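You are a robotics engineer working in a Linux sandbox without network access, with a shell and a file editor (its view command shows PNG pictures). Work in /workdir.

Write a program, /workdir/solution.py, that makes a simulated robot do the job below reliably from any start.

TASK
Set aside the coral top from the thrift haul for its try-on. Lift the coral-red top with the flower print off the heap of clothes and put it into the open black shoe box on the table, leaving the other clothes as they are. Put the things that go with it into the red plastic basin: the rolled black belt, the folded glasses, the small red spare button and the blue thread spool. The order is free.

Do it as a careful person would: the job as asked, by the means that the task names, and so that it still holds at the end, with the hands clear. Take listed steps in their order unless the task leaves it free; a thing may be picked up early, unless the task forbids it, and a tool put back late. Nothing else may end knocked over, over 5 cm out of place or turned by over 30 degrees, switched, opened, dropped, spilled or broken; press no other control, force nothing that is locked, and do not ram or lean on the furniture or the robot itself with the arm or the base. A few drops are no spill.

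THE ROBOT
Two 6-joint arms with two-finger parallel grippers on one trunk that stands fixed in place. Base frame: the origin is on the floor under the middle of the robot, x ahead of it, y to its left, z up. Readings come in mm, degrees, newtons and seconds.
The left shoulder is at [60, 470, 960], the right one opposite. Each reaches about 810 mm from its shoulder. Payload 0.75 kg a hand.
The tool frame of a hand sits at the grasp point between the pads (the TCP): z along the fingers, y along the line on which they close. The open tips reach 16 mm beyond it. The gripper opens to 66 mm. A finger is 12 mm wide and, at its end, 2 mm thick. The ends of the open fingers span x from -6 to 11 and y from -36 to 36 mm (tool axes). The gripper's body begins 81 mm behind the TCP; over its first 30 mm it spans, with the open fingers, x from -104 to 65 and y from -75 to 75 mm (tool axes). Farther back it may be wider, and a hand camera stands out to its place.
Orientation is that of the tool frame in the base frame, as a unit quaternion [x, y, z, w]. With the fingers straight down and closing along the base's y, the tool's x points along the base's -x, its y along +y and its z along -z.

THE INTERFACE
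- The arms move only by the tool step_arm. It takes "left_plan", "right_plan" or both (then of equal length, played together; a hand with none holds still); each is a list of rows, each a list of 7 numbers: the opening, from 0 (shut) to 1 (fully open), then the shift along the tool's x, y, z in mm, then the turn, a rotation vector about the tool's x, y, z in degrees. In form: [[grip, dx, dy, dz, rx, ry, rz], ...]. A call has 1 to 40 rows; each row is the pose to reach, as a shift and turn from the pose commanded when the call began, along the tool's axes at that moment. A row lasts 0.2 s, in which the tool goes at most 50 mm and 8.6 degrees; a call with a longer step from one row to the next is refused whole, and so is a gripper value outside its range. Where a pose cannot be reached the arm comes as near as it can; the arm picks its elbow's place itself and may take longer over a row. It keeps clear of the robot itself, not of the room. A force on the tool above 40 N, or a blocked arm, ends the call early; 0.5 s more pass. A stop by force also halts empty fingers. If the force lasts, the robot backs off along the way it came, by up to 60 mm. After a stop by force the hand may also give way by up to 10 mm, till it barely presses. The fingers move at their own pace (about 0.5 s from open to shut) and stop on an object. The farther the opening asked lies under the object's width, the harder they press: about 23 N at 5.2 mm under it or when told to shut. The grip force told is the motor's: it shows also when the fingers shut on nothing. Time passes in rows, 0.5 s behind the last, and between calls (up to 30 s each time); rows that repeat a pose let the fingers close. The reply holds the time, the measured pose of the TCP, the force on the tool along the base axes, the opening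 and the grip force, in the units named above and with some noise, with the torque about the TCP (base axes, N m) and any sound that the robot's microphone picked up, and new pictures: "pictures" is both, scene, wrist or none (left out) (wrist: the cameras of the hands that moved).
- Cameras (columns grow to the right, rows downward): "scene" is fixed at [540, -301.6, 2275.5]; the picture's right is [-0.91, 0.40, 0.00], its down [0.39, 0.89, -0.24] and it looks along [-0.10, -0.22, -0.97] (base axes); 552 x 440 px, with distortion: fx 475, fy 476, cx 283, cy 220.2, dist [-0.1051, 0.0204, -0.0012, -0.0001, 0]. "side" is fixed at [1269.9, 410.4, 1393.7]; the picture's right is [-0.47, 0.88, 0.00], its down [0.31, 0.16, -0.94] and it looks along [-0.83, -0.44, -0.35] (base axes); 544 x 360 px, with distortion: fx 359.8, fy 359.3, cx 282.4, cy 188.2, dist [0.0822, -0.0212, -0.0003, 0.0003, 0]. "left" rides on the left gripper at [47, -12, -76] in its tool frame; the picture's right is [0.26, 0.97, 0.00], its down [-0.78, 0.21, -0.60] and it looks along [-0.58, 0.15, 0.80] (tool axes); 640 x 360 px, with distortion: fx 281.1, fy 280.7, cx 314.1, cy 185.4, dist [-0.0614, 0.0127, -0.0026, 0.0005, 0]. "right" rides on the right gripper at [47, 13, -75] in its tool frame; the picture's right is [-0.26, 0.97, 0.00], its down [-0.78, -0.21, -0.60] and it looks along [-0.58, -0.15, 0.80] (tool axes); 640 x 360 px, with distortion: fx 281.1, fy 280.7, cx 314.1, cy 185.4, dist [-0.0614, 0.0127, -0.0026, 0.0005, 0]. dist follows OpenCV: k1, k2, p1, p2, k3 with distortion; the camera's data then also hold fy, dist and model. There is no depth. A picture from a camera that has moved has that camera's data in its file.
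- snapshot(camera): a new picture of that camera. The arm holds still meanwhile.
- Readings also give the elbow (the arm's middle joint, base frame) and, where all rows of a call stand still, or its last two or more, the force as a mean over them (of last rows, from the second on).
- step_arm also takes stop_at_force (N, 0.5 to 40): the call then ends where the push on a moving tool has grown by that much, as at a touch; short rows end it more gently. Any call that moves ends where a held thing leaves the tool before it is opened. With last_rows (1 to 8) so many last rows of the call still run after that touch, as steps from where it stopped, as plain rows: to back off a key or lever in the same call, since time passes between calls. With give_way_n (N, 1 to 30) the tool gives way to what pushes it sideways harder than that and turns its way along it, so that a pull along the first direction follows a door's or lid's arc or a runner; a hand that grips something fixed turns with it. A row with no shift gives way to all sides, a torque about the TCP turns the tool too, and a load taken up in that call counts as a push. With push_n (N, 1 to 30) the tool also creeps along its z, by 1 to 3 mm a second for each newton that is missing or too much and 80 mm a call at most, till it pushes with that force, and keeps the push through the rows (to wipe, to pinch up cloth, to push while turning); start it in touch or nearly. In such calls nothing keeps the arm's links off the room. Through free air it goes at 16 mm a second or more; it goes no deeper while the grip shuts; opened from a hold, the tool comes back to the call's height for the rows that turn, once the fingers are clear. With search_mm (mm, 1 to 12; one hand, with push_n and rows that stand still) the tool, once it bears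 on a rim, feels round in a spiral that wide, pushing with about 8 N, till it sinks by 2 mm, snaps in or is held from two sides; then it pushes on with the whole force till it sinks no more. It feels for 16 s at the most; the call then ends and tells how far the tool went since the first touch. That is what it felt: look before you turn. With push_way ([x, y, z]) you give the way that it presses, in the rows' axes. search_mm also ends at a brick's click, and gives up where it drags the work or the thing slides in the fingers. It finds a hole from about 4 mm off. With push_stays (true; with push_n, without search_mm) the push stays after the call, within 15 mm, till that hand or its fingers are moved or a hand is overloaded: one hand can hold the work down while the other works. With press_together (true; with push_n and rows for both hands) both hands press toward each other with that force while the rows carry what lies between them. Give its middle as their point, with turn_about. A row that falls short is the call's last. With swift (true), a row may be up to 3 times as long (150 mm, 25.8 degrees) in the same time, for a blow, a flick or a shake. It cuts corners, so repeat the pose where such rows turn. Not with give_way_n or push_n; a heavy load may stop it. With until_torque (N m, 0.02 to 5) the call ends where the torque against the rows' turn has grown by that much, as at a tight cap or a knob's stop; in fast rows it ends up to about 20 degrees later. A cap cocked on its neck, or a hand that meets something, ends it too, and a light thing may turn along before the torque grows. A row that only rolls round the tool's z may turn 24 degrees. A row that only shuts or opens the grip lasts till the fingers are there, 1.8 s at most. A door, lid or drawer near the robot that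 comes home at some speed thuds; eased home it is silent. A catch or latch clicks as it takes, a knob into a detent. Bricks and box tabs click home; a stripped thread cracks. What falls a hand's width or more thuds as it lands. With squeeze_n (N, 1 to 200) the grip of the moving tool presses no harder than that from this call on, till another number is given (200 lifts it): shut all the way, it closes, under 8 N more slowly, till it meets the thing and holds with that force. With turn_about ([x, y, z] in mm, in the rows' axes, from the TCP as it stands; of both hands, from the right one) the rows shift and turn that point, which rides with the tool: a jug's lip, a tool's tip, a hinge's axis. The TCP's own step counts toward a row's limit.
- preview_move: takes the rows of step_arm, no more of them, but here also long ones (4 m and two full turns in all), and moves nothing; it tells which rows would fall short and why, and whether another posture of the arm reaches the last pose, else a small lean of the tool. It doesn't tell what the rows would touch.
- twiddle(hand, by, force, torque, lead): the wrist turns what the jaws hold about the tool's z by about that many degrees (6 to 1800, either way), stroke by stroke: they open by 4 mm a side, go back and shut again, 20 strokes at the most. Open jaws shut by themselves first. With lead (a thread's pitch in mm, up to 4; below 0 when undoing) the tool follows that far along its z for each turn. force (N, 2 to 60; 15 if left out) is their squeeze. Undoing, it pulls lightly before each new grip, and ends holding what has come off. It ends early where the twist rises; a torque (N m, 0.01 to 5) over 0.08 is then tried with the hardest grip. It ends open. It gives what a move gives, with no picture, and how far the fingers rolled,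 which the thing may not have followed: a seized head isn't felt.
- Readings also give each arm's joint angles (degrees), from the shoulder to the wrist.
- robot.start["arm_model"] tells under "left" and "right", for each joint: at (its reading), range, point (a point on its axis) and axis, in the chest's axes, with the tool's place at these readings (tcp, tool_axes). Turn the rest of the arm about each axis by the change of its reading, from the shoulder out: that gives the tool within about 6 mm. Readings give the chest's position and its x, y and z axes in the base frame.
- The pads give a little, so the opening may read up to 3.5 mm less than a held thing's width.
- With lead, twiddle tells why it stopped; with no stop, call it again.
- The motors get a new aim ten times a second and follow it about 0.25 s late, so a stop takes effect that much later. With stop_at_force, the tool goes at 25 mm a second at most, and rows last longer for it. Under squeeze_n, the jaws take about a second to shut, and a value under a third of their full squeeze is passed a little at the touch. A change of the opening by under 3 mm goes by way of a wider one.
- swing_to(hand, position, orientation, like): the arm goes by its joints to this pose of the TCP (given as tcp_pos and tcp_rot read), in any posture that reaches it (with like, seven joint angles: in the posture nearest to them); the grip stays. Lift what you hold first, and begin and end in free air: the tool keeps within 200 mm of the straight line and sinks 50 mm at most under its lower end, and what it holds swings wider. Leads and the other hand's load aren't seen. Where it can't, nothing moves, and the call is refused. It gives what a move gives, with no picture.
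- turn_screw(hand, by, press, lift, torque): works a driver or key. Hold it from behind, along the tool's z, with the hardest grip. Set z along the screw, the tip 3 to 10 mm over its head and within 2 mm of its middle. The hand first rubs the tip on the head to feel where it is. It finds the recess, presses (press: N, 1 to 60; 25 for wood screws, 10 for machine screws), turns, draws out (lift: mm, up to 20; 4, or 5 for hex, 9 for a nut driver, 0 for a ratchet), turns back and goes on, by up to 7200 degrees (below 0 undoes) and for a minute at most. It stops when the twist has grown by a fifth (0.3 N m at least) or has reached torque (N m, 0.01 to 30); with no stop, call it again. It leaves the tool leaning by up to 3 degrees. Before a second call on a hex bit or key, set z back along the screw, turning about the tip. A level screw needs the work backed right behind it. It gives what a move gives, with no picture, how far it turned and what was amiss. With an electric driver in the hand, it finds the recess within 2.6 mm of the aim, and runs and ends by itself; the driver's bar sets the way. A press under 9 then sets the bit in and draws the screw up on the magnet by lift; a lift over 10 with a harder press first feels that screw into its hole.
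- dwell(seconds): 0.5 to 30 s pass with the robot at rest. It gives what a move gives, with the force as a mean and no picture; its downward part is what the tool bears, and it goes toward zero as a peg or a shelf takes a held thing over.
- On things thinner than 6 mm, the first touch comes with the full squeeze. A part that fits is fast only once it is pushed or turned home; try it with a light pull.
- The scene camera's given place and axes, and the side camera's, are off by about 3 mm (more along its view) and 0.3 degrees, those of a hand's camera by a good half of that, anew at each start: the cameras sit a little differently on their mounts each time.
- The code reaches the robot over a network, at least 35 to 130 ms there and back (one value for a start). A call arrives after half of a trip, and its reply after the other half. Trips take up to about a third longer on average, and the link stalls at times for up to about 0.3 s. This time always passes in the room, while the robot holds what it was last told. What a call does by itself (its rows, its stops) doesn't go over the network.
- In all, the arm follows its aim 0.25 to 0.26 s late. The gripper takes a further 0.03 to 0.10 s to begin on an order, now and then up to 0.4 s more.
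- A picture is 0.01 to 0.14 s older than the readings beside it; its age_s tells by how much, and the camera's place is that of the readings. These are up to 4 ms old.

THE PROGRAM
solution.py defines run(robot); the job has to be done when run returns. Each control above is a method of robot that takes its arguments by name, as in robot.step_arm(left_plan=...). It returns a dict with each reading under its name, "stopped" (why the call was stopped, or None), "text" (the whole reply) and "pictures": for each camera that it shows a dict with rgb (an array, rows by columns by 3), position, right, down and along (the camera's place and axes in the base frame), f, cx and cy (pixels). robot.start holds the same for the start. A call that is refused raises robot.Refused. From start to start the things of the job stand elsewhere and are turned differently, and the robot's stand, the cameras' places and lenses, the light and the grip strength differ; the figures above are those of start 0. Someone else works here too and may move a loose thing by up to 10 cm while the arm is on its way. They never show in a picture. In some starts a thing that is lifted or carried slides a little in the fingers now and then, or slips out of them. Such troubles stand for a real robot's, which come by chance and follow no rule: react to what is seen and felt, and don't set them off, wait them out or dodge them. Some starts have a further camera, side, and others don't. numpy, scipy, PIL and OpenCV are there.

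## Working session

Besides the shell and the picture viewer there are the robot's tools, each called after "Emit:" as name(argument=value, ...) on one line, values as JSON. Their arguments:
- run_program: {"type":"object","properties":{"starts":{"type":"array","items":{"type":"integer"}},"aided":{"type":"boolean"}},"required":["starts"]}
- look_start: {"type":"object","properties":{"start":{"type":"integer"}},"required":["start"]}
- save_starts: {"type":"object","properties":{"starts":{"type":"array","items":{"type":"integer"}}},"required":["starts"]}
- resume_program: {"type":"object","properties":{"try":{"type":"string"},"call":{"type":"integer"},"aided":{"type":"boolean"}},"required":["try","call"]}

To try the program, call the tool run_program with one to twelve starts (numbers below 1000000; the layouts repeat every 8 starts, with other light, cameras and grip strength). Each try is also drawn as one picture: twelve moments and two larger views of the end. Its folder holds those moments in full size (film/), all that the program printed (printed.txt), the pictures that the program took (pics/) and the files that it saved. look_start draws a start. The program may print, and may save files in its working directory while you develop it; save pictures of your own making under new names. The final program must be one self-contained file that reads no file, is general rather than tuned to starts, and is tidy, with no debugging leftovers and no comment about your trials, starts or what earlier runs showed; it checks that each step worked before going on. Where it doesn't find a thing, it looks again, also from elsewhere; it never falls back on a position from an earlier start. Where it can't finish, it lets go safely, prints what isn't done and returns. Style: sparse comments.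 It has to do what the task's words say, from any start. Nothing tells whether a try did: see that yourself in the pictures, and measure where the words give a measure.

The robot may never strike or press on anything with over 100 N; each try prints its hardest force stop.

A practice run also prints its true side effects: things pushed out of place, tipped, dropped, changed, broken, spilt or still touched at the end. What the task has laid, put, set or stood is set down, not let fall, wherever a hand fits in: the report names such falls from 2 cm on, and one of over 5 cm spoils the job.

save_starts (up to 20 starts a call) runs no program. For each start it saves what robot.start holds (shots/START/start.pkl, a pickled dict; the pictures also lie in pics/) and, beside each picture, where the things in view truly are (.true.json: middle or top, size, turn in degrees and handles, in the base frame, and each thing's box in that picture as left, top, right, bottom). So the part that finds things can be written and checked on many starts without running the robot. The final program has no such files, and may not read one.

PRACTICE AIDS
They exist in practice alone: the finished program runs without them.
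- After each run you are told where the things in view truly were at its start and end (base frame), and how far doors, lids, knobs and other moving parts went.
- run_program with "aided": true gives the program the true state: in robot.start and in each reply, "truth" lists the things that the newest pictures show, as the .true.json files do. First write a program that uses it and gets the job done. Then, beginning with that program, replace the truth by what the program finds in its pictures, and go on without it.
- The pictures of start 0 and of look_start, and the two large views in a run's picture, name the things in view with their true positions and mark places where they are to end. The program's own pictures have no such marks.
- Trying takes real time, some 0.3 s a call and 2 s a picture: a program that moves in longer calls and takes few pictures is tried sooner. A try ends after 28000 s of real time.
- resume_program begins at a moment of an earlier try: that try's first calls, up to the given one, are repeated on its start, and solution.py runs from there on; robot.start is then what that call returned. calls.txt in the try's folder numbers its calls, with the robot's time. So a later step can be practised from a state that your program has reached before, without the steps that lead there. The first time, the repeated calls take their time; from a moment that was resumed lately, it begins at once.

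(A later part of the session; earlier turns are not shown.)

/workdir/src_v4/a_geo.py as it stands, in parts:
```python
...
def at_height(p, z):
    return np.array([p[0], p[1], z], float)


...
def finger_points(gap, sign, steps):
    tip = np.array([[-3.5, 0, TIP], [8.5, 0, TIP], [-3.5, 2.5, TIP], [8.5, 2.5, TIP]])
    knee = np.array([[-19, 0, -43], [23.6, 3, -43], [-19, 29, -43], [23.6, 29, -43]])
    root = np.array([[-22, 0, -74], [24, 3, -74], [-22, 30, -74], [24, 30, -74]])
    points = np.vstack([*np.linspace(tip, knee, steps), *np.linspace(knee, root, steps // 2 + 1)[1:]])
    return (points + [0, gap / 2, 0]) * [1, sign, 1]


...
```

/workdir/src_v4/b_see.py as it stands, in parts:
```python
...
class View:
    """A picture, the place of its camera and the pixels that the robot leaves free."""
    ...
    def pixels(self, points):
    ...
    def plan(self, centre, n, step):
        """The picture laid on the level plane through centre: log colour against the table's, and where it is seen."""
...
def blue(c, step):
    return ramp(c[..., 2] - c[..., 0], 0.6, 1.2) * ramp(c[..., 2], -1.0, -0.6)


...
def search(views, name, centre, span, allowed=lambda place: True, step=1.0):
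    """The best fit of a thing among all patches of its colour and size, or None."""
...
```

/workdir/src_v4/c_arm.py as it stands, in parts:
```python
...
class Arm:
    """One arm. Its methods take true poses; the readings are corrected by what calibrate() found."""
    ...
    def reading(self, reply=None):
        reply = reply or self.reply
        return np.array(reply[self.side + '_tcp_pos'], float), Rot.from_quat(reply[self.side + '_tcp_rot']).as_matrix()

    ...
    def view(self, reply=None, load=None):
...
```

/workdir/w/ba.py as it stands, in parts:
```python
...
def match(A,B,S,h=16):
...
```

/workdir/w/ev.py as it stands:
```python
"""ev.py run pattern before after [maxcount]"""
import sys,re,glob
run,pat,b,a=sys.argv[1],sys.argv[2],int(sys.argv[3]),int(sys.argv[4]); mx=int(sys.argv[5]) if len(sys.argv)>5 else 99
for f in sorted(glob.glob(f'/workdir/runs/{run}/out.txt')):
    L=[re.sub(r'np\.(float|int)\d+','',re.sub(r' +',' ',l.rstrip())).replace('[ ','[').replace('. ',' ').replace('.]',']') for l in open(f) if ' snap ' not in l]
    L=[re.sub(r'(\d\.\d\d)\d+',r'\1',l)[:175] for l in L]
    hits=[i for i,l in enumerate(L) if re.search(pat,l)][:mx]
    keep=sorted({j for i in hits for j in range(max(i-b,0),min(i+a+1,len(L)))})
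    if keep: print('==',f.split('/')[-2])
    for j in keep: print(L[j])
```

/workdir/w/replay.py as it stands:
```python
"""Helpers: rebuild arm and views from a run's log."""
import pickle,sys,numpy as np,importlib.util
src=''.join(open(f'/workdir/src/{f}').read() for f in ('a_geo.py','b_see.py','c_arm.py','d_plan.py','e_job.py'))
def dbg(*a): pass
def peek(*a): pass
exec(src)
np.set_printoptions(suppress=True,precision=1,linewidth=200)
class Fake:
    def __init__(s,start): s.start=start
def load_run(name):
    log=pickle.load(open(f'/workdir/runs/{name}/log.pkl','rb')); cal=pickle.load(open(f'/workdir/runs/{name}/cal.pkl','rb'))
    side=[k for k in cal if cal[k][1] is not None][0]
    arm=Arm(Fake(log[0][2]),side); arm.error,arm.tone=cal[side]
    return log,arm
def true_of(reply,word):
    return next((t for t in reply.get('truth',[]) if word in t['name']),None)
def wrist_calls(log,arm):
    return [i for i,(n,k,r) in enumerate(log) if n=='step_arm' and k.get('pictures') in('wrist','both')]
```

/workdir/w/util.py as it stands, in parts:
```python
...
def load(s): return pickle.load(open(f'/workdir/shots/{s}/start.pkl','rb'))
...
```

```bash
cd /workdir && sed -n 1,125p runs/018_start20/out.txt | grep -v ' snap ' | cut -c1-170 | sed -n '12,100p'
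```

```text
basin [623.  484.1 760. ] 0.6875235 [628.8 480.7 760. ] 0.56821066 2.7348485
box [443.5 332.7 760. ] 88.5 0.43035915
spot button (array([533.5, 630.4, 760. ]), 0, 'flat', np.float32(0.5891862), np.float32(5.7656565))
spot belt (array([443.2, 710.7, 760. ]), 0, 'flat', np.float32(0.6733428), np.float32(5.570017))
spot spool (array([639.6, 703.4, 760. ]), 0, 'flat', np.float32(0.22573636), np.float32(3.9461372))
spot glasses (array([400.1, 559.4, 760. ]), np.float64(0.0), 'flat', np.float32(0.59858084), np.float32(2.8703978))
  #12 n11 t56 p=448,622,907 miss=1.7,-0.4,2.4 lag=3,0,4 F=1,-0,7 g=66.1/0 SLOW 27 
  #13 n6 t58 p=515,605,906 miss=-0.9,1.9,0.8 lag=-2,1,1 F=-17,-5,-2 g=66.1/0  
box still [0.5 1.5 0. ] 0.5197233 2.0
basin still [-1.2  2.   0. ] 0.5625029 1.0647207
inspect button [533.8 631.2 760. ] 0 flat 0.68502223 2.0
plan button pick 3.023115906621446 [ 18.8 503.  777.2   0.2 -10.    1.2] total 4.043547315975731 release [ 24. -32.   5.] [ -2.2 594.9 782.2  -7.4  -6.7 -47.8]
  #15 n7 t60 p=537,633,809 miss=0.2,0.8,-0.9 lag=2,-0,2 F=-0,0,5 g=33.1/0  
check [0.2 0.8 0. ] 0.7204736 0.99999994
  #16 n3 t61 p=535,631,801 miss=-0.9,-1.0,0.8 lag=1,-1,3 F=2,2,6 g=33.1/0  
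  #17 n3 t62 p=536,631,789 miss=-0.5,-1.5,-3.0 lag=-2,-4,-2 F=-14,-4,4 g=33.1/0  
  #18 n2 t64 p=539,632,786 miss=3.0,-0.1,2.5 lag=-0,-4,0 F=-5,-3,5 g=33.1/0  
  #19 n2 t64 p=536,632,782 miss=-0.6,-0.3,-1.5 lag=3,-3,2 F=2,-0,5 g=33.1/0  
  #20 n2 t65 p=534,632,778 miss= lag=1,-4,0 F=-2,-1,5 g=33.1/0  
  #21 n2 t66 p=534,632,776 miss= lag=2,-3,1 F=3,1,5 g=33.1/0  
  #22 n2 t67 p=534,632,776 miss= lag=2,-3,3 F=2,0,10 g=33.1/0  
touch [-2.  -0.  -1.4]
at grip [-2.  -0.  -1.4]
   PEEK before grip button:[535, 629, 762] y142.0 t0 z[760.0, 764.0]
  #24 n1 t68 p=535,632,776 miss= lag=2,-3,3 F=4,1,10 g=21.3/4  
  #25 n1 t69 p=535,632,776 miss= lag=2,-3,3 F=-3,-1,8 g=20.9/7  
   PEEK gripped button:[535, 631, 762] y144.0 t0 z[760.0, 764.0]
  #27 n6 t71 p=531,632,815 miss=-3.3,-0.4,-6.2 lag=-6,-5,-23 F=0,0,-9 g=20.9/8  
   PEEK lifted button:[531, 630, 799] y148.0 t0 z[797.0, 801.0]
plan button pick 3.023115906621446 [ 18.8 501.3 775.8   0.2 -10.    1.2] total 4.871275391693656 release [ 24.  -32.    6.4] [ -2.1 593.7 782.2  -6.1  -7.9 -37.9]
  #29 n15 t74 p=590,561,863 miss=-63.2,113.2,-12.4 lag=-65,115,-16 F=23,4,-4 g=10.3/0  STOP stopped in row 11 (left hand): the held thing left the tool; the commanded pos
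button: stopped in row 11 (left hand): the held thing left the tool; the commanded pose is now the measured one
  #30 n1 t75 p=589,562,864 miss= lag=-1,1,1 F=23,4,-4 g=29.6/0  
  #31 n4 t76 p=588,563,910 miss=-1.2,0.9,20.2 lag=-4,1,-1 F=11,1,-5 g=29.6/0  
  #32 n7 t79 p=499,567,923 miss=-3.4,0.4,18.0 lag=-2,0,4 F=18,4,-2 g=65.7/0  
  #33 n7 t81 p=564,539,935 miss=-4.1,1.2,20.8 lag=-3,2,26 F=-2,-1,4 g=65.7/0  
box still [0.6 2.5 0. ] 0.47640562 1.5401571
basin still [0.3 1.4 0. ] 0.66235197 1.6858048
inspect button [592.6 571.5 760. ] 0 flat 0.6685421 1.5618922
button: the hand has no way to it
  #35 n1 t82 p=564,539,934 miss= lag=-3,2,25 F=-3,-1,3 g=65.7/0  
  #36 n3 t83 p=564,539,966 miss=-0.4,0.1,21.8 lag=-5,2,1 F=3,-0,-8 g=65.7/0  
  #37 n10 t86 p=505,575,926 miss=-0.3,-0.4,21.3 lag=0,1,22 F=2,0,6 g=65.7/0  
  #38 n9 t88 p=570,550,920 miss=-1.1,2.4,14.5 lag=-1,3,20 F=-19,-3,-2 g=65.7/0  
box still [0.7 2.1 0. ] 0.47413984 1.6438158
basin still [0.  1.6 0. ] 0.643354 1.6316
inspect button [592.5 571.6 760. ] 0 flat 0.6680299 1.6442274
button: the hand has no way to it
  #40 n1 t89 p=571,550,920 miss= lag=-1,3,20 F=-16,-2,-2 g=65.7/0  
  #41 n3 t90 p=572,550,949 miss=1.4,0.3,19.1 lag=-2,3,-2 F=8,1,-6 g=65.7/0  
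  #42 n12 t94 p=359,681,920 miss=-0.8,-0.7,14.7 lag=-1,-0,5 F=14,9,-1 g=65.7/0  
  #43 n5 t95 p=430,681,921 miss=-2.1,0.8,15.9 lag=-3,0,18 F=-14,-7,-2 g=65.7/0  
box still [0.4 1.3 0. ] 0.50730866 2.0
basin still [0.1 0.2 0. ] 0.6471437 1.1040463
inspect belt [443.5 712.3 760. ] 0 flat 0.7437584 1.8149462
plan belt pick 0.24891269538638688 [ 35.5 438.9 795.    0.   -0.   33.5] total 3.2304994687567383 release [  0.6 -22.    5. ] [  1.8 568.8 800.    0.   -0.    4.6]
  #45 n12 t100 p=414,727,850 miss=-3.2,2.0,5.7 lag=2,1,20 F=1,0,6 g=51.7/0  
check [-1.4 -0.6  0. ] 0.7736073 0.5772423
  #46 n3 t102 p=416,723,840 miss=-1.3,-1.7,0.7 lag=1,-1,18 F=-4,-1,4 g=51.7/0  
  #47 n4 t103 p=422,722,828 miss=5.2,-3.3,0.1 lag=1,-2,16 F=-11,-8,4 g=51.7/0  
  #48 n4 t104 p=417,724,816 miss=-0.4,-1.2,-1.7 lag=7,1,20 F=1,0,4 g=51.7/0  
  #49 n3 t106 p=418,726,807 miss=0.6,1.1,1.4 lag=6,2,20 F=1,2,5 g=51.7/0  
  #50 n3 t107 p=420,727,799 miss=2.6,2.2,4.1 lag=6,2,22 F=-4,-2,10 g=51.7/0  
  #51 n3 t108 p=421,722,794 miss=3.5,-2.7,-0.8 lag=7,3,20 F=-6,-4,6 g=51.7/0  
at grip [ 3.5 -2.7 -0.8]
   PEEK before grip belt:[444, 727, 779] y93.0 t1 z[759.0, 798.0]
  #53 n1 t109 p=420,721,793 miss= lag=6,2,19 F=-0,1,6 g=33.4/27  
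   PEEK gripped belt:[446, 726, 779] y92.0 t1 z[759.0, 799.0]
  #55 n6 t111 p=421,722,847 miss=0.6,0.6,9.7 lag=-3,-4,-5 F=2,0,-12 g=33.4/27  
   PEEK lifted belt:[448, 727, 834] y92.0 t2 z[813.0, 855.0]
plan belt pick 0.24891269538638688 [ 34.9 440.4 794.2   0.   -0.   34.1] total 3.917848024657898 release [ -3.3 -21.8   5. ] [  1.3 568.1 799.2   0.   -0.   -4.8]
  #57 n25 t117 p=627,490,906 miss=-0.8,7.5,11.7 lag=-2,4,9 F=-20,-1,-7 g=33.4/27  
box still [0.5 2.2 0. ] 0.44507098 1.3379893
basin still [1.2 1.3 0. ] 0.5816137 0.36352283
  #60 n5 t118 p=628,483,871 miss=0.2,0.5,5.8 lag=3,4,22 F=4,0,4 g=33.4/27  
  #61 n3 t120 p=627,481,859 miss=-1.3,-1.5,-0.1 lag=1,3,19 F=-20,-1,0 g=33.4/27  
  #62 n4 t121 p=627,482,844 miss=-1.4,-0.9,-3.4 lag=4,2,23 F=4,-1,4 g=33.4/27  
  #63 n4 t122 p=628,482,828 miss=-0.3,-0.9,-4.8 lag=6,1,22 F=3,0,4 g=33.4/28  
  #64 n3 t124 p=629,484,820 miss=0.7,1.7,1.5 lag=6,3,23 F=5,0,4 g=33.4/26  
  #65 n3 t125 p=629,484,811 miss=0.6,1.7,1.8 lag=4,4,23 F=3,-0,4 g=33.4/27  
  #66 n2 t126 p=627,483,802 miss=-1.2,0.8,-2.9 lag=3,5,18 F=-28,-1,0 g=33.4/27  
  #67 n3 t127 p=632,483,801 miss=4.0,-0.1,2.2 lag=3,5,20 F=-22,-0,2 g=33.4/27  
  #68 n3 t128 p=629,483,797 miss=1.1,0.1,-1.8 lag=11,5,24 F=28,2,7 g=33.4/27  
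release [ 1.1  0.1 -1.8] 0.0 [625.6 459.  765. ]
   PEEK down belt:[643, 460, 783] y20.0 t1 z[763.0, 802.0] basin:[631, 480, 798] y-90.0 t0 z[760.0, 836.0]
  #70 n1 t130 p=629,483,799 miss= lag=10,5,25 F=-20,-1,-1 g=44.5/0  
  #71 n11 t133 p=628,480,892 miss=-0.4,-2.5,18.1 lag=-4,3,-6 F=1,0,-8 g=44.5/0  
   PEEK left belt:[641, 457, 783] y22.0 t1 z[763.0, 802.0] basin:[631, 477, 798] y-89.0 t0 z[760.0, 836.0]
  #73 n13 t136 p=554,691,926 miss=0.8,0.8,21.1 lag=-1,2,-1 F=27,11,1 g=66.1/0  
```

```bash
cd /workdir && python3 w/ev.py '018_start1[134]' 'not in the fingers' 7 5; python3 w/ev.py '01[67]_start7' 'not in the fingers|left the tool' 5 3 1
```

```text
== 018_start11
 #54 n2 t99 p=420,737,797 miss=2.0,-0.4,1.4 lag=3,-3,3 F=-8,-7,7 g=51.6/0
at grip [2 -0.4 1.4]
 PEEK before grip belt:[418, 770, 779] y33.0 t1 z[759.0, 798.0]
 #56 n1 t101 p=419,738,796 miss= lag=3,-3,2 F=-8,-7,7 g=32.3/21
 PEEK gripped belt:[418, 767, 779] y35.0 t1 z[759.0, 799.0]
 #58 n6 t103 p=416,737,836 miss=-3.0,-1.3,-5.1 lag=-3,-7,-19 F=-2,-1,-10 g=1.3/0
 PEEK lifted belt:[446, 784, 780] y58.0 t1 z[760.0, 799.0]
belt: it is not in the fingers
 #60 n1 t104 p=416,738,837 miss= lag=-3,-6,-18 F=0,-1,-8 g=30.1/0
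 #61 n5 t105 p=416,739,890 miss=-0.8,0.7,-0.5 lag=-2,-4,-18 F=-1,-1,-9 g=30.1/0
 #62 n9 t108 p=337,701,904 miss=1.3,-1.1,-0.7 lag=2,-0,-10 F=12,8,-4 g=66.0/0
 #63 n8 t110 p=406,706,902 miss=-1.9,0.1,-2.5 lag=-2,-1,-3 F=-13,-8,-2 g=66.0/0
box still [0.9 -0.3 0 ] 0.41 2.0
== 018_start13
 #23 n2 t66 p=519,-616,773 miss= lag=4,1,7 F=-2,-0,7 g=33.3/0
touch [1.1 0.7 -4.5]
at grip [1.1 0.7 -4.5]
 PEEK before grip button:[527, -616, 769] y-92.0 t51 z[760.0, 779.0]
 #25 n1 t67 p=518,-617,771 miss= lag=3,0,5 F=1,-0,5 g=20.0/0
 #26 n1 t69 p=519,-617,770 miss= lag=3,0,4 F=-7,1,6 g=2.6/26
 PEEK gripped button:[520, -607, 771] y-109.0 t90 z[760.0, 781.0]
button: it is not in the fingers
 #28 n1 t70 p=518,-617,771 miss= lag=2,0,5 F=2,0,2 g=29.2/0
 #29 n11 t73 p=520,-616,889 miss=1.6,0.7,-0.7 lag=-2,1,-20 F=2,-0,-10 g=30.0/0
 #30 n22 t78 p=443,-569,918 miss=0.9,2.4,3.9 lag=2,2,6 F=1,1,7 g=65.9/0
 #31 n9 t81 p=486,-628,915 miss=-0.7,-1.0,0.9 lag=1,1,5 F=-2,1,5 g=65.9/0
box still [0.1 0.4 0 ] 0.40 1.18
== 018_start14
 #75 n3 t144 p=595,747,819 miss=-0.1,0.1,-0.5 lag=2,-2,-0 F=3,2,6 g=47.8/0
 #76 n3 t146 p=595,748,810 miss=-0.1,1.7,0.3 lag=2,-0,0 F=2,2,5 g=47.8/0
 #77 n4 t147 p=594,743,797 miss=-0.8,-3.3,-2.6 lag=-0,-1,-2 F=-16,-10,3 g=47.8/0
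at grip [-0.8 -3.3 -2.6]
 PEEK before grip spool:[594, 800, 781] y62.0 t0 z[760.0, 803.0]
 #79 n1 t151 p=594,742,795 miss= lag=-0,-2,-4 F=-4,-2,2 g=2.0/0
 PEEK gripped spool:[594, 800, 781] y62.0 t0 z[760.0, 803.0]
spool: it is not in the fingers
 #81 n1 t152 p=594,742,794 miss= lag=-0,-2,-5 F=9,4,0 g=30.0/0
 #82 n9 t154 p=593,742,887 miss=-0.8,0.0,-3.3 lag=-3,-3,-33 F=2,1,-8 g=30.0/0
 #83 n8 t157 p=509,725,905 miss=0.6,0.6,-0.3 lag=1,-2,-23 F=19,10,-3 g=66.0/0
 #84 n8 t159 p=561,707,906 miss=-0.5,0.4,1.1 lag=-1,-1,-3 F=-24,-12,-3 g=66.0/0
box still [0.2 -0.4 0 ] 0.46 2.0
== 016_start7
 #123 n1 t216 p=470,-536,798 miss= lag=5,-6,20 F=2,-2,32 g=51.6/9
 PEEK gripped glasses:[487, -584, 780] y134.0 t0 z[760.0, 801.0]
 #125 n6 t218 p=467,-529,841 miss=-2.7,6.7,-2.3 lag=-6,1,-13 F=-1,-1,-8 g=26.7/0
 PEEK lifted glasses:[488, -578, 781] y133.0 t0 z[760.0, 801.0]
 #127 n19 t223 p=596,-720,897 miss=0.8,0.7,0.4 lag=1,3,1 F=4,-1,5 g=2.1/0
glasses: the glasses is not in the fingers
 #128 n1 t224 p=596,-720,895 miss= lag=1,2,-0 F=-7,3,2 g=30.0/0
 #129 n3 t225 p=597,-721,906 miss=1.1,-0.6,1.0 lag=-0,3,-27 F=-3,1,-8 g=30.0/0
 #130 n14 t229 p=395,-650,1031 miss=1.2,1.3,0.7 lag=4,1,-9 F=16,-7,4 g=66.0/0
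== 017_start7
at grip [3 -0.2 3.2]
 PEEK before grip button:[646, -578, 762] y30.0 t0 z[760.0, 764.0]
 #26 n1 t72 p=665,-634,782 miss= lag=-6,4,-25 F=10,-1,-6 g=20.1/0
 #27 n1 t74 p=665,-635,782 miss= lag=-6,4,-25 F=-6,0,-5 g=2.1/0
 PEEK gripped button:[646, -578, 762] y30.0 t0 z[760.0, 764.0]
button: the button is not in the fingers
 #29 n1 t75 p=665,-635,782 miss= lag=-6,3,-25 F=-6,1,-5 g=30.0/0
 #30 n9 t78 p=666,-633,891 miss=0.6,1.4,0.9 lag=-2,3,-27 F=-2,-0,-7 g=30.0/0
 #31 n17 t82 p=587,-593,907 miss=0.2,0.4,2.5 lag=0,2,-22 F=25,-4,-1 g=66.0/0
```

```bash
cd /workdir && cat > w/t_slide.py <<'EOF'
import sys,glob,re
for f in sorted(glob.glob('/workdir/runs/01[5678]_start*/out.txt')):
    L=open(f).read().split('\n'); out=[]; p=None; st={}
    for l in L:
        m=re.search(r' p=(-?\d+),(-?\d+),(-?\d+).* g=([\d.]+)/(\d+)',l)
        if m: p=[int(x) for x in m.groups()[:3]]; g=m.group(4)
        m=re.search(r'PEEK (gripped|lifted|down) (\w+):\[(-?\d+), (-?\d+), (-?\d+)\] y\S+ t(\d+)',l)
        if m and m.group(2)!='top':
            d=int(m.group(5))-p[2]
            if m.group(1)=='gripped': st[m.group(2)]=d; out.append(f'| {m.group(2)[:3]}')
            else: out.append(f'{d-st.get(m.group(2),0):+d}/t{m.group(6)}')
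    if out: print(f.split('/')[-2],*out)
EOF
python3 w/t_slide.py
```

```text
015_start0 | but -47/t0 | but +0/t3 +0/t3 | bel -1/t0 +0/t1 | spo -1/t0 +0/t0 | gla -3/t6 -3/t7
015_start3 | but | but -1/t1 -2/t1 | bel -1/t0 -2/t1 | spo -1/t1 -1/t1 | gla -1/t4 -2/t7
015_start5 | but | but -44/t0 | but | bel +1/t1 +0/t1 | spo +1/t0 +0/t1 | gla -3/t9 -2/t9
015_start7 | but +0/t1 -1/t0 | bel -1/t1 -2/t1 | spo +1/t1 -1/t1 | gla
016_start1 | but -1/t1 +0/t1 | bel -1/t0 +0/t1 | spo +0/t3 +1/t4 | gla -1/t0 -1/t0
016_start2 | but -1/t2 -1/t2 | bel +0/t2 +0/t2 | spo -1/t1 -2/t1 | gla +0/t1 +0/t0
016_start4 | but +0/t1 -1/t1 | bel -1/t1 -1/t1 | spo +0/t0 +0/t0 | gla -3/t6 +0/t22
016_start5 | but +1/t3 +1/t2 | bel -1/t2 -2/t7 | spo +0/t0 -1/t1 | gla +0/t12 +1/t12
016_start6 | but +0/t1 -1/t1 | bel +0/t1 -4/t4 | spo +1/t1 +0/t1 | gla -1/t1 -7/t15
016_start7 | but -1/t1 +0/t0 | bel -1/t0 -2/t0 | spo +1/t0 +0/t1 | gla -42/t0 | gla
017_start7 | but | but +0/t0 -1/t1 | bel -1/t1 -2/t2 | spo -1/t0 -4/t2 | gla | gla | gla +0/t11 +11/t10
018_start10 | but +0/t0 +0/t0 | bel +0/t2 +0/t1 | spo +0/t0 -1/t0 | gla -1/t3 +1/t3
018_start11 | but -1/t1 +0/t0 | bel -39/t1 | bel -2/t0 -1/t1 | spo -1/t0 -1/t1 | gla -4/t5 -3/t10
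018_start13 | but | spo -1/t1 +0/t0 | gla -3/t5 -6/t6 | bel -1/t2 +0/t4
018_start14 | but -1/t1 +0/t0 | bel +0/t2 -1/t1 | spo | spo +0/t0 +0/t1 | gla +0/t1 -2/t1
018_start15 | but -1/t6 -1/t5 | bel +0/t1 -1/t0 | spo +0/t1 -1/t1 | gla | gla +0/t11 -1/t11
018_start20 | but -2/t0 | bel +1/t2 +0/t1 | gla -1/t2 -5/t0
018_start24 | but +1/t3 +1/t4 | bel -1/t2 -1/t2 | spo +0/t1 +0/t1 | gla -3/t7 -2/t10
018_start9 | but -1/t0 +1/t1 | spo -1/t1 -1/t1 | bel -1/t0 +4/t9 | gla -1/t1 +3/t7
```

```bash
cd /workdir && python3 - <<'EOF'
import sys; sys.path.insert(0,'w')
from replay import *
log,arm=load_run('018_start20')
print(log[29][2]['text'][:900])
for i in (27,29,30,31):
    r=log[i][2]; print(i,r['t'],r['left_tcp_pos'],r['left_joint angles'])
# rebuild commanded pose
aim=arm.reading(log[0][2])
for i in range(1,30):
    n,k,r=log[i]
    if n=='step_arm':
        rows=k['left_plan']
        P=[aim[0]+aim[1]@np.array(x[1:4]) for x in rows]
        if i>=27: print(i,np.array(P).round(0).tolist())
        aim=(P[-1],aim[1]@Rot.from_rotvec(rows[-1][4:],degrees=True).as_matrix())
EOF
ls runs/018_start20 runs/018_start20/film; sed -n 25,32p runs/018_start20/calls.txt | cut -c1-200
```

```text
t: 74.1
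left_tcp_pos: [591.8, 561.0, 864.6]
left_tcp_rot: [0.067, 0.995, -0.022, 0.069]
left_wrist_force: [23.4, 4.5, -3.5]
left_wrist_torque: [-0.2, 0.21, -0.03]
left_finger_gap: 10.3
left_grasp_force: 0.0
left_joint angles: [-11.4, 37.9, 0.0, 71.1, 5.0, 64.1, -21.0]
left_elbow: [287.0, 516.2, 1160.0]
right_tcp_pos: [395.9, -469.4, 1036.6]
right_tcp_rot: [-0.002, 1.0, 0.001, -0.004]
right_wrist_force: [0.5, 0.1, 0.3]
right_wrist_torque: [-0.02, -0.02, -0.04]
right_finger_gap: 66.1
right_grasp_force: 0.1
right_joint angles: [0.1, -3.9, 0.0, 99.1, 0.1, 85.4, -0.2]
right_elbow: [98.9, -470.1, 1263.0]
left joints allow a turn about the tool's z of: [150.0, -190.0]
chest position: [0.1, -0.0, 960.0]
chest axes: [[1.0, -0.0001, 0.0], [0.0001, 1.0, 0.0], [0.0, 0.0, 1.0]]
heard: thud
stopped in row 11 (left hand): the held thing left the tool; the commanded pose is now the measured one
27 71.1 [532.3, 631.4, 816.0] [-19.1, 33.8, 0.0, 89.1, 0.7, 48.3, -1.0]
29 74.1 [591.8, 561.0, 864.6] [-11.4, 37.9, 0.0, 71.1, 5.0, 64.1, -21.0]
30 75.1 [591.0, 561.9, 865.4] [-11.5, 37.7, 0.0, 71.3, 5.0, 64.0, -20.9]
31 76.5 [590.1, 562.7, 911.2] [-11.5, 33.5, 0.0, 69.9, 4.7, 67.8, -20.5]
27 [[539.0, 637.0, 794.0], [539.0, 637.0, 805.0], [539.0, 637.0, 816.0], [539.0, 637.0, 828.0], [538.0, 637.0, 839.0], [538.0, 637.0, 839.0]]
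29 [[538.0, 636.0, 859.0], [537.0, 636.0, 879.0], [536.0, 636.0, 900.0], [536.0, 636.0, 900.0], [535.0, 631.0, 881.0], [552.0, 614.0, 881.0], [567.0, 597.0, 881.0], [582.0, 578.0, 880.0], [597.0, 559.0, 880.0], [611.0, 538.0, 880.0], [623.0, 516.0, 880.0], [635.0, 494.0, 880.0], [647.0, 470.0, 880.0], [657.0, 446.0, 880.0], [657.0, 446.0, 880.0]]
runs/018_start20:
cal.pkl
calls.txt
film
film.png
log.pkl
out.txt
pics
printed.txt
solution.py

runs/018_start20/film:
00_0s.png
01_63s.png
02_95s.png
03_181s.png
04_246s.png
05_318s.png
06_406s.png
07_449s.png
08_485s.png
09_583s.png
10_652s.png
11_751s.png
25 69.2 s step_arm
26 69.3 s snapshot
27 71.1 s step_arm
28 71.1 s snapshot
29 74.1 s step_arm
30 75.1 s step_arm
31 76.5 s step_arm
32 78.6 s step_arm
```

```bash
cd /workdir && cat > w/t_tip.py <<'EOF'
import sys; sys.path.insert(0,'/workdir/w')
from replay import *
tiles=[]
for name in ('018_start9','018_start13','018_start20','018_start24'):
    log,arm=load_run(name); idx=wrist_calls(log,arm)[:9]
    ims=np.array([log[i][2]['pictures'][arm.side]['rgb'] for i in idx]); med=np.median(ims,0).astype(np.uint8)
    r=log[idx[0]][2]; v=View(r['pictures'][arm.side]); p,R=arm.reading(r); gap=r[arm.side+'_finger_gap']
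    print(name,arm.side,gap,((v.eye-p)@R).round(2),v.lens[[0,1,0,1],[0,1,2,2]],arm.error)
    for sign in (1,-1):
        uv=v.pixels(p+finger_points(gap,sign,9)@R.T); c=uv[:4].mean(0).round().astype(int)
        t=cv2.resize(med[c[1]-18:c[1]+42,c[0]-30:c[0]+30],None,fx=5,fy=5,interpolation=cv2.INTER_CUBIC)
        for q in uv: cv2.circle(t,tuple(((q-[c[0]-30,c[1]-18]+0.5)*5).astype(int).tolist()),2,(0,255,0),-1)
        tiles.append(t)
    if name.endswith('t9'): full=med
im=np.vstack([np.hstack(tiles[0::2]),np.hstack(tiles[1::2])])
im=np.vstack([im,np.hstack([full,np.zeros((360,560,3),np.uint8)])])
cv2.imwrite('w/tips.png',im[...,::-1])
EOF
python3 w/t_tip.py
```

```text
018_start9 left 66.0 [ 47.6 -12.8 -74.9] [281.1 280.7 314.1 185.4] [ 0.1  1.4 -1.4  2.5 -0.8  4.9]/workdir/w/t_tip.py:12: RuntimeWarning: invalid value encountered in cast
  for q in uv: cv2.circle(t,tuple(((q-[c[0]-30,c[1]-18]+0.5)*5).astype(int).tolist()),2,(0,255,0),-1)
Traceback (most recent call last):
  File "/workdir/w/t_tip.py", line 12, in <module>
    for q in uv: cv2.circle(t,tuple(((q-[c[0]-30,c[1]-18]+0.5)*5).astype(int).tolist()),2,(0,255,0),-1)
                 ~~~~~~~~~~^^^^^^^^^^^^^^^^^^^^^^^^^^^^^^^^^^^^^^^^^^^^^^^^^^^^^^^^^^^^^^^^^^^^^^^^^^^^
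cv2.error: OpenCV(4.12.0) :-1: error: (-5:Bad argument) in function 'circle'
> Overload resolution failed:
>  - Can't parse 'center'. Sequence item with index 0 has a wrong type
>  - Can't parse 'center'. Sequence item with index 0 has a wrong type
```

View /workdir/w/tips.png

```text
The path /workdir/w/tips.png does not exist. Please provide a valid path.
```

```bash
cd /workdir && sed -i 's/for q in uv: cv2/for q in uv[~np.isnan(uv[:,0])]: cv2/' w/t_tip.py && python3 w/t_tip.py
```

```text
018_start9 left 66.0 [ 47.6 -12.8 -74.9] [281.1 280.7 314.1 185.4] [ 0.1  1.4 -1.4  2.5 -0.8  4.9]
018_start13 right 65.9 [ 47.7  12.8 -75.4] [281.1 280.7 314.1 185.4] [-0.4 -2.4  0.4  2.8  2.2 -7.4]
018_start20 left 66.1 [ 46.1 -12.7 -74.8] [281.1 280.7 314.1 185.4] [ 0.2 -0.9  1.1  0.7 -2.3 -1.3]
018_start24 right 65.9 [ 46.9  12.  -75.3] [281.1 280.7 314.1 185.4] [-0.1 -0.  -1.   0.5 -0.2 -0.2]
```

View /workdir/w/tips.png

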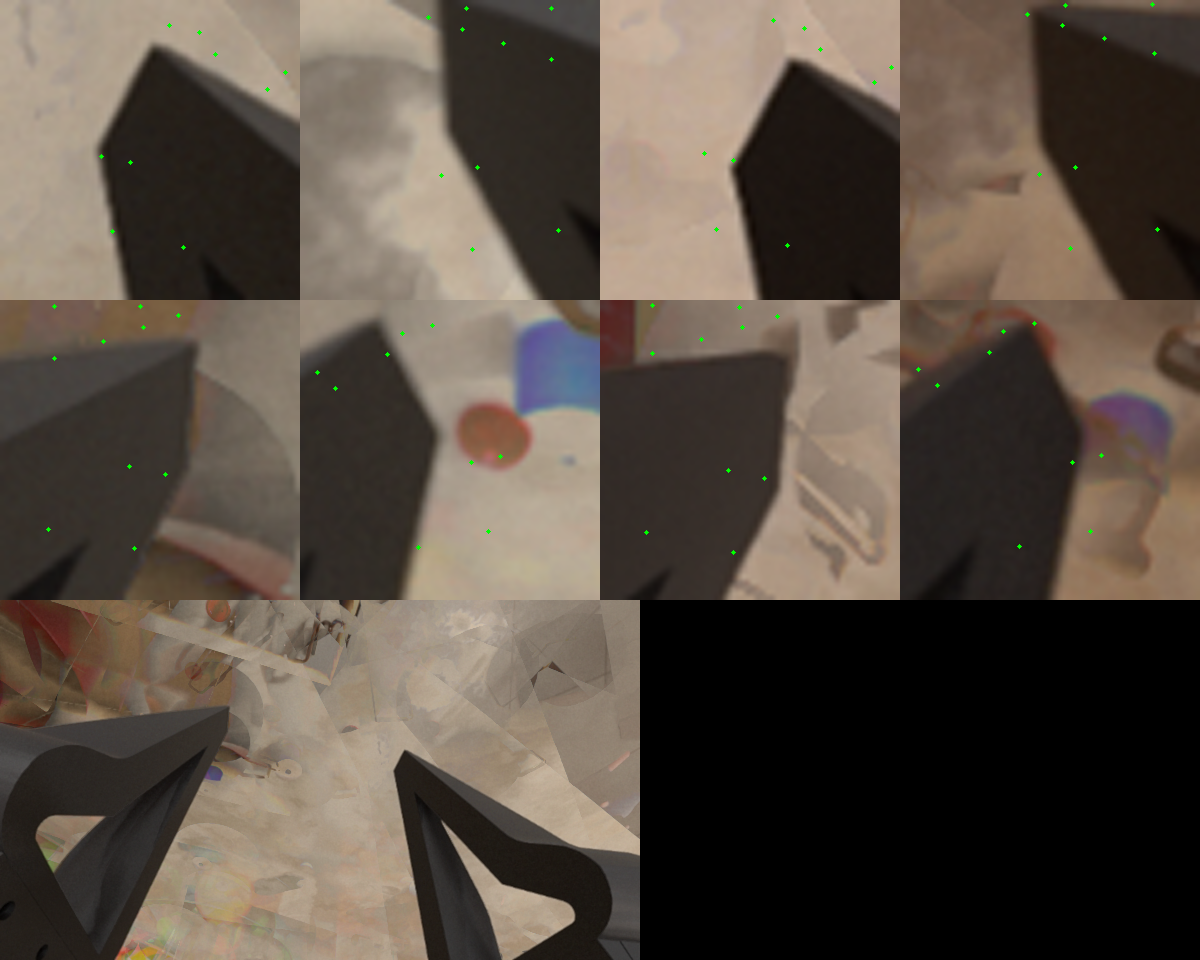

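```bash
cd /workdir && cat > w/t_tip2.py <<'EOF'
import sys,glob,os; sys.path.insert(0,'/workdir/w')
from replay import *
from scipy.optimize import minimize
from scipy.ndimage import map_coordinates
import re
data={}
for d in sorted(glob.glob('/workdir/runs/01[5678]_start*')):
    name=os.path.basename(d); s=int(name.split('start')[1])
    try: log,arm=load_run(name)
    except Exception as e: continue
    idx=wrist_calls(log,arm)[:9]
    if len(idx)<9: continue
    t=re.findall(r'^touch \[(.*)\]',open(d+'/out.txt').read(),re.M)
    reps=[{k:v for k,v in log[i][2].items() if k!='text'} for i in idx]
    data[s]=dict(name=name,side=arm.side,start={k:v for k,v in log[0][2].items() if k!='pictures'},replies=reps,error=arm.error,touch=[float(x.split()[2]) for x in t])
pickle.dump(data,open('/workdir/w/surveys.pkl','wb')); print({s:d['name'][:3]+d['side'][0] for s,d in data.items()})
EOF
python3 w/t_tip2.py
cat > w/t_tip3.py <<'EOF'
import sys,glob,os; sys.path.insert(0,'/workdir/w')
from replay import *
from scipy.optimize import minimize
from scipy.ndimage import map_coordinates
data=pickle.load(open('/workdir/w/surveys.pkl','rb'))
def outline(par,gap):
    xa,xb,sa,sb,th,ya=par
    line=np.array([[xa+sa*14,ya+th*14,2],[xa,ya,16],[xb,0,16],[xb-sb*14,0,2]])+[0,gap/2,0]
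    pts=np.vstack([np.linspace(a,b,10)[1:-1] for a,b in zip(line,line[1:])])
    nor=np.repeat([[1,0.6,0],[0,0,1],[-1,0,0]],8,0)
    return np.vstack([pts,pts*[1,-1,1]]),np.vstack([nor,nor*[1,-1,1]])
items=[]
for s,d in data.items():
    arm=Arm(Fake(d['start']),d['side']); r=d['replies'][0]; v=View(r['pictures'][arm.side]); p,R=arm.reading(r)
    shade=np.log(4+np.percentile([x['pictures'][arm.side]['rgb'].mean(-1) for x in d['replies']],70,axis=0)); shade=cv2.GaussianBlur(shade,(0,0),0.8)
    items.append((s,d,v,p,R,shade,np.mean([x[arm.side+'_finger_gap'] for x in d['replies']])))
def score(it,par,shifts,w=0.6):
    s,d,v,p,R,shade,gap=it; pts,nor=outline(par,gap)
    f=lambda k: map_coordinates(shade,np.moveaxis(v.pixels(p+(pts+k*nor-shifts[:,None])@R.T)[...,::-1],-1,0),order=1)
    return (f(w)-f(-w)).mean(1)
def fit(it,par):
    best=np.zeros(3); A=it[2].axes@it[4]
    for span,n,w in ((7,15,1.2),(1.2,9,0.6),(0.3,7,0.5)):
        g=np.stack(np.meshgrid(*[np.linspace(-span,span,n)]*3),-1).reshape(-1,3)*[1,1,2]@A+best
        sc=score(it,par,g,w); best=g[sc.argmax()]
    return best,sc.max()
par=np.array([7.5,-2,0.26,0.26,0.35,1.0])
for k in range(4):
    F=[fit(it,par) for it in items]; S=np.array([f[0] for f in F])
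    par=minimize(lambda q:-sum(score(it,q,f[0][None],0.5)[0] for it,f in zip(items,F)),par,method='Nelder-Mead',options=dict(xatol=0.01,fatol=0.001)).x
    print(par.round(2).tolist(),S.mean(0),np.mean([f[1] for f in F]))
    par[:2]-=S[:,0].mean()
np.set_printoptions(precision=2)
F=[fit(it,par) for it in items]
for it,(b,sc) in zip(items,F):
    s,d,v,p,R=it[:5]; print(s,d['side'][0],'given',(v.eye-p)@R,'shift',b,'cam axes',v.axes@R@b,'true',(v.eye-p)@R+b,f"{sc:.2f} e5 {d['error'][5]:.1f}",d['touch'])
print(par.round(2).tolist())
EOF
python3 w/t_tip3.py
```

```text
{0: '017r', 3: '015l', 5: '016r', 7: '017r', 1: '016l', 2: '017l', 4: '016l', 6: '016l', 16: '017r', 8: '017r', 10: '018l', 11: '018l', 13: '018r', 14: '018l', 15: '018r', 20: '018l', 24: '018r', 9: '018l'}
[7.66, -2.18, 0.2, 0.19, 0.51, 0.32] [-0.7 -0.3 -0.5] 0.48437862168888035
[8.38, -1.45, 0.21, 0.19, 0.5, 0.21] [-0.  -0.3 -0.5] 0.5469794565947099
[8.44, -1.51, 0.2, 0.19, 0.51, 0.12] [-0.  -0.3 -0.3] 0.5496464283001754
[8.48, -1.53, 0.2, 0.19, 0.51, 0.05] [-0.  -0.3 -0.2] 0.5512328719476214
0 r given [ 47.25  12.92 -75.43] shift [ 0.35 -1.15  0.78] cam axes [-1.2 -0.5  0.6] true [ 47.6   11.78 -74.65] 0.55 e5 -0.3 []
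3 l given [ 47.55 -13.26 -74.57] shift [-1.65  1.26  1.06] cam axes [0.8 0.9 2. ] true [ 45.9  -12.   -73.51] 0.75 e5 -1.5 [-1.6, -2.4]
5 r given [ 47.17  13.26 -75.31] shift [ 1.75 -1.29  0.02] cam axes [-1.7 -1.1 -0.8] true [ 48.92  11.97 -75.29] 0.64 e5 2.5 [3.0]
7 r given [ 46.95  12.89 -74.98] shift [ 2.75 -0.4  -1.09] cam axes [-1.1 -1.4 -2.4] true [ 49.7   12.48 -76.07] 0.52 e5 2.5 [3.2, 2.0]
1 l given [ 48.08 -12.35 -74.87] shift [-2.75  0.52  2.41] cam axes [-0.2  0.8  3.6] true [ 45.33 -11.82 -72.46] 0.63 e5 -4.4 [-4.7]
2 l given [ 46.61 -12.   -74.68] shift [ 0.33 -0.6  -2.14] cam axes [-0.5  0.9 -2. ] true [ 46.94 -12.6  -76.83] 0.49 e5 2.9 []
4 l given [ 48.05 -12.16 -74.62] shift [-1.99  0.32 -0.99] cam axes [-0.2  2.2  0.4] true [ 46.06 -11.84 -75.61] 0.45 e5 1.1 [1.1]
6 l given [ 47.15 -11.62 -74.51] shift [-0.23 -1.18  0.06] cam axes [-1.2 -0.1 -0. ] true [ 46.92 -12.8  -74.45] 0.63 e5 0.6 [0.3]
16 r given [ 47.92  12.65 -75.16] shift [-2.13  0.99 -1.59] cam axes [ 1.5  2.4 -0.2] true [ 45.8   13.63 -76.76] 0.42 e5 0.9 []
8 r given [ 46.86  13.4  -75.29] shift [ 3.01 -0.65 -3.69] cam axes [-1.4 -0.  -4.6] true [ 49.87  12.75 -78.98] 0.46 e5 6.4 []
10 l given [ 46.97 -11.9  -74.18] shift [ 1.11  1.57 -2.24] cam axes [ 1.8  0.8 -2.2] true [ 48.08 -10.33 -76.42] 0.60 e5 3.2 [2.7]
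11 l given [ 47.74 -12.07 -74.75] shift [-2.72 -1.56  0.83] cam axes [-2.2  1.3  2. ] true [ 45.02 -13.64 -73.91] 0.58 e5 -0.0 [-0.0]
13 r given [ 47.73  12.79 -75.38] shift [-4.22  0.44  6.02] cam axes [ 1.5 -0.4  7.2] true [ 43.51  13.23 -69.36] 0.49 e5 -7.4 [-4.5]
14 l given [ 46.39 -13.1  -74.56] shift [ 0.91 -0.45 -1.01] cam axes [-0.2 -0.2 -1.4] true [ 47.3  -13.55 -75.56] 0.56 e5 3.2 [3.1]
15 r given [ 46.56  13.1  -75.28] shift [ 2.1  -0.48 -2.07] cam axes [-1.  -0.3 -2.8] true [ 48.66  12.62 -77.35] 0.49 e5 2.6 [2.9]
20 l given [ 46.09 -12.7  -74.79] shift [ 1.34 -1.39  2.47] cam axes [-1.  -2.8  1. ] true [ 47.43 -14.1  -72.32] 0.74 e5 -1.3 [-1.4]
24 r given [ 46.94  11.99 -75.3 ] shift [-0.77 -0.2   0.9 ] cam axes [0.  0.1 1.2] true [ 46.17  11.78 -74.4 ] 0.44 e5 -0.2 [0.5]
9 l given [ 47.65 -12.85 -74.91] shift [ 2.7  -0.72 -2.41] cam axes [-0.  -0.8 -3.6] true [ 50.35 -13.57 -77.32] 0.52 e5 4.9 [6.2, 6.1]
[8.53, -1.48, 0.2, 0.19, 0.51, 0.05]
```

```bash
cd /workdir && python3 w/ev.py '018_start20' '^(inspect|spot) spool' 0 0 8; python3 w/ev.py '018_start*' '^inspect spool' 0 0 1 | paste - - | cut -c1-100; python3 w/ev.py '018_start9' '^(top|grip on top|edge shift|boxed|box anew)|PEEK.*top' 0 0 40;  python3 w/ev.py '018_start20' '^edge shift' 3 4 1
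```

```text
== 018_start20
spot spool (array([639.6, 703.4, 760 ]), 0, 'flat', (0.22), (3.94))
inspect spool [663.2 617.1 760 ] 20.0 rolling 0.69 0.46
spot spool (array([636.3, 702.1, 760 ]), 0, 'flat', (0.29), (1.89))
inspect spool [657.2 613.2 760 ] 9.5 rolling 0.53 0.48
spot spool (array([636.2, 702.2, 760 ]), 0, 'flat', (0.25), (1.97))
inspect spool [655.8 611.2 760 ] 17.0 rolling 0.57 0.45
spot spool (array([636.5, 701.9, 760 ]), 0, 'flat', (0.23), (2.04))
inspect spool [530 650.4 760 ] 126.0 rolling 0.57 0.32
== 018_start10	inspect spool [596.3 605.3 760 ] 0 flat 0.39 2.0
== 018_start11	inspect spool [603.1 822.7 760 ] 0 flat 0.46 2.0
== 018_start13	inspect spool [632.2 -567.9 760 ] 0 flat 0.31 2.0
== 018_start14	inspect spool [593.7 745.8 760 ] 0 flat 0.36 2.0
== 018_start15	inspect spool [669.4 -516.1 760 ] 0 flat 0.41 2.0
== 018_start20	inspect spool [663.2 617.1 760 ] 20.0 rolling 0.69 0.46
== 018_start24	inspect spool [674 -584.9 760 ] 0 flat 0.56 2.0
== 018_start9	inspect spool [693.9 718 760 ] 0 flat 0.40 2.0
== 018_start9
top [511 -109.6 860 ] 870.0 0.87 [507 -118.6 858 ]
grip on top [423 -128.9 828 ] [-58.8 700.3 828 -13 -37.8 -18.9] [1 0.2 -0 ]
edge shift -0.23
 PEEK lifted top:[441, 47, 993] yNone tNone zNone
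 PEEK over top:[469, 293, 988] yNone tNone zNone box:[441, 333, 820] y-91.0 t1 z[760.0, 881.0]
 PEEK down top:[464, 315, 810] yNone tNone zNone box:[441, 332, 820] y-91.0 t1 z[760.0, 880.0]
 PEEK left top:[465, 318, 812] yNone tNone zNone box:[441, 333, 820] y-91.0 t1 z[760.0, 881.0]
boxed True [[1539], [1359]]
top [481 305.9 860 ] 846.0 0.58 [511 327.9 834 ]
grip on top [626.3 256.1 804 ] [-20.7 605.3 804 -4.8 -1.2 -75.6] [-1 0.1 0 ]
edge shift 104.76
top: its edge is not where it was seen
boxed True [[1413], [1386]]
top [481 301.4 860 ] 842.0 0.56 [515 328.4 830 ]
grip on top [631.1 253.9 800 ] [-20.7 610.5 800 -9.7 -2.6 -75.2] [-1 0.1 0 ]
edge shift 128.54
top: its edge is not where it was seen
box anew [0.8 2.3 0 ] 0.29 1.81
boxed True [[1413], [1359]]
top [481 301.4 860 ] 838.0 0.54 [520 327.4 826 ]
grip on top [639.1 272.1 796 ] [-18.9 611.8 796 -9 -4.4 -63.8] [-1 -0.1 0 ]
edge shift 139.07
top: its edge is not where it was seen
boxed True [[1467], [1341]]
top [481 301.4 860 ] 842.0 0.55 [516 327.4 830 ]
grip on top [632.1 248.9 800 ] [-21.1 613.2 800 -19.5 -4.2 -77.8] [-1 0.2 0 ]
edge shift inf
top: its edge is not where it was seen
box anew [0.9 2.4 0 ] 0.29 1.81
boxed True [[1377], [1395]]
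== 018_start20
top [496.8 -107.3 860 ] 878.0 0.85 [493.8 -110.3 866 ]
grip on top [399.1 -127.2 836 ] [-60.4 686.8 836 -10.4 -33.4 -17.3] [1 0.2 -0 ]
 #331 n10 t597 p=388,-64,936 miss=2.8,-0.9,5.7 lag=5,1,4 F=-0,-2,6 g=66.1/0
edge shift 0.84
 #332 n8 t599 p=409,-124,898 miss=8.7,2.7,-0.2 lag=9,3,-3 F=-17,27,-2 g=66.1/0
 #333 n7 t601 p=406,-129,853 miss=6.3,-2.3,17.2 lag=10,-1,13 F=1,-3,10 g=65.7/0 SLOW 48
 #334 n1 t604 p=407,-128,847 miss= lag=11,1,7 F=-10,13,6 g=0.0/21 SLOW 75
top: it is not in the fingers
```

```bash
cd /workdir && cat > w/t_sp.py <<'EOF'
import sys,glob,os,re; sys.path.insert(0,'/workdir/w')
from replay import *
rows=[]
for name in ('018_start20','018_start9','018_start14','018_start24'):
    log,arm=load_run(name); L=open(f'/workdir/runs/{name}/out.txt').read().split('\n')
    k=[i for i,l in enumerate(L) if l.startswith('inspect spool')][0]
    n=max(int(m.group(1)) for l in L[:k] if (m:=re.match(r'  #(\d+) n',l)))
    r=log[n][2]; v=arm.view(r); T=true_of(r,'spool'); c=np.array(T['centre'],float)
    uv=v.pixels(c).round().astype(int); crop=r['pictures'][arm.side]['rgb'][uv[1]-35:uv[1]+35,uv[0]-35:uv[0]+35]
    col,seen=v.plan(at_height(c,782),35,1.0); b=blue(col,1)
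    m=(col[...,2]-col[...,0])>0.5
    print(name,'tone',arm.tone,'b-r',np.percentile((col[...,2]-col[...,0])[m],[10,50,90]).round(2).tolist(),'b',np.percentile(col[...,2][m],[10,50,90]).round(2).tolist(),m.sum())
    rows.append(np.vstack([cv2.resize(crop,(280,280),interpolation=cv2.INTER_NEAREST),cv2.resize(np.dstack([(b*255).astype(np.uint8)]*3),(280,280),interpolation=cv2.INTER_NEAREST)]))
cv2.imwrite('/workdir/w/sp.png',np.hstack(rows)[...,::-1])
EOF
python3 w/t_sp.py
```

```text
018_start20 tone [199. 174. 155.] b-r [0.59, 0.82, 0.94] b [-0.73, -0.47, -0.2] 257
018_start9 tone [179. 165. 147.] b-r [0.69, 1.1, 1.19] b [-0.43, -0.13, 0.0] 508
018_start14 tone [185. 164. 139.] b-r [0.61, 0.91, 1.05] b [-0.48, -0.18, -0.0] 214
018_start24 tone [155. 127. 102.] b-r [0.59, 1.19, 1.41] b [-0.14, 0.15, 0.32] 332
```

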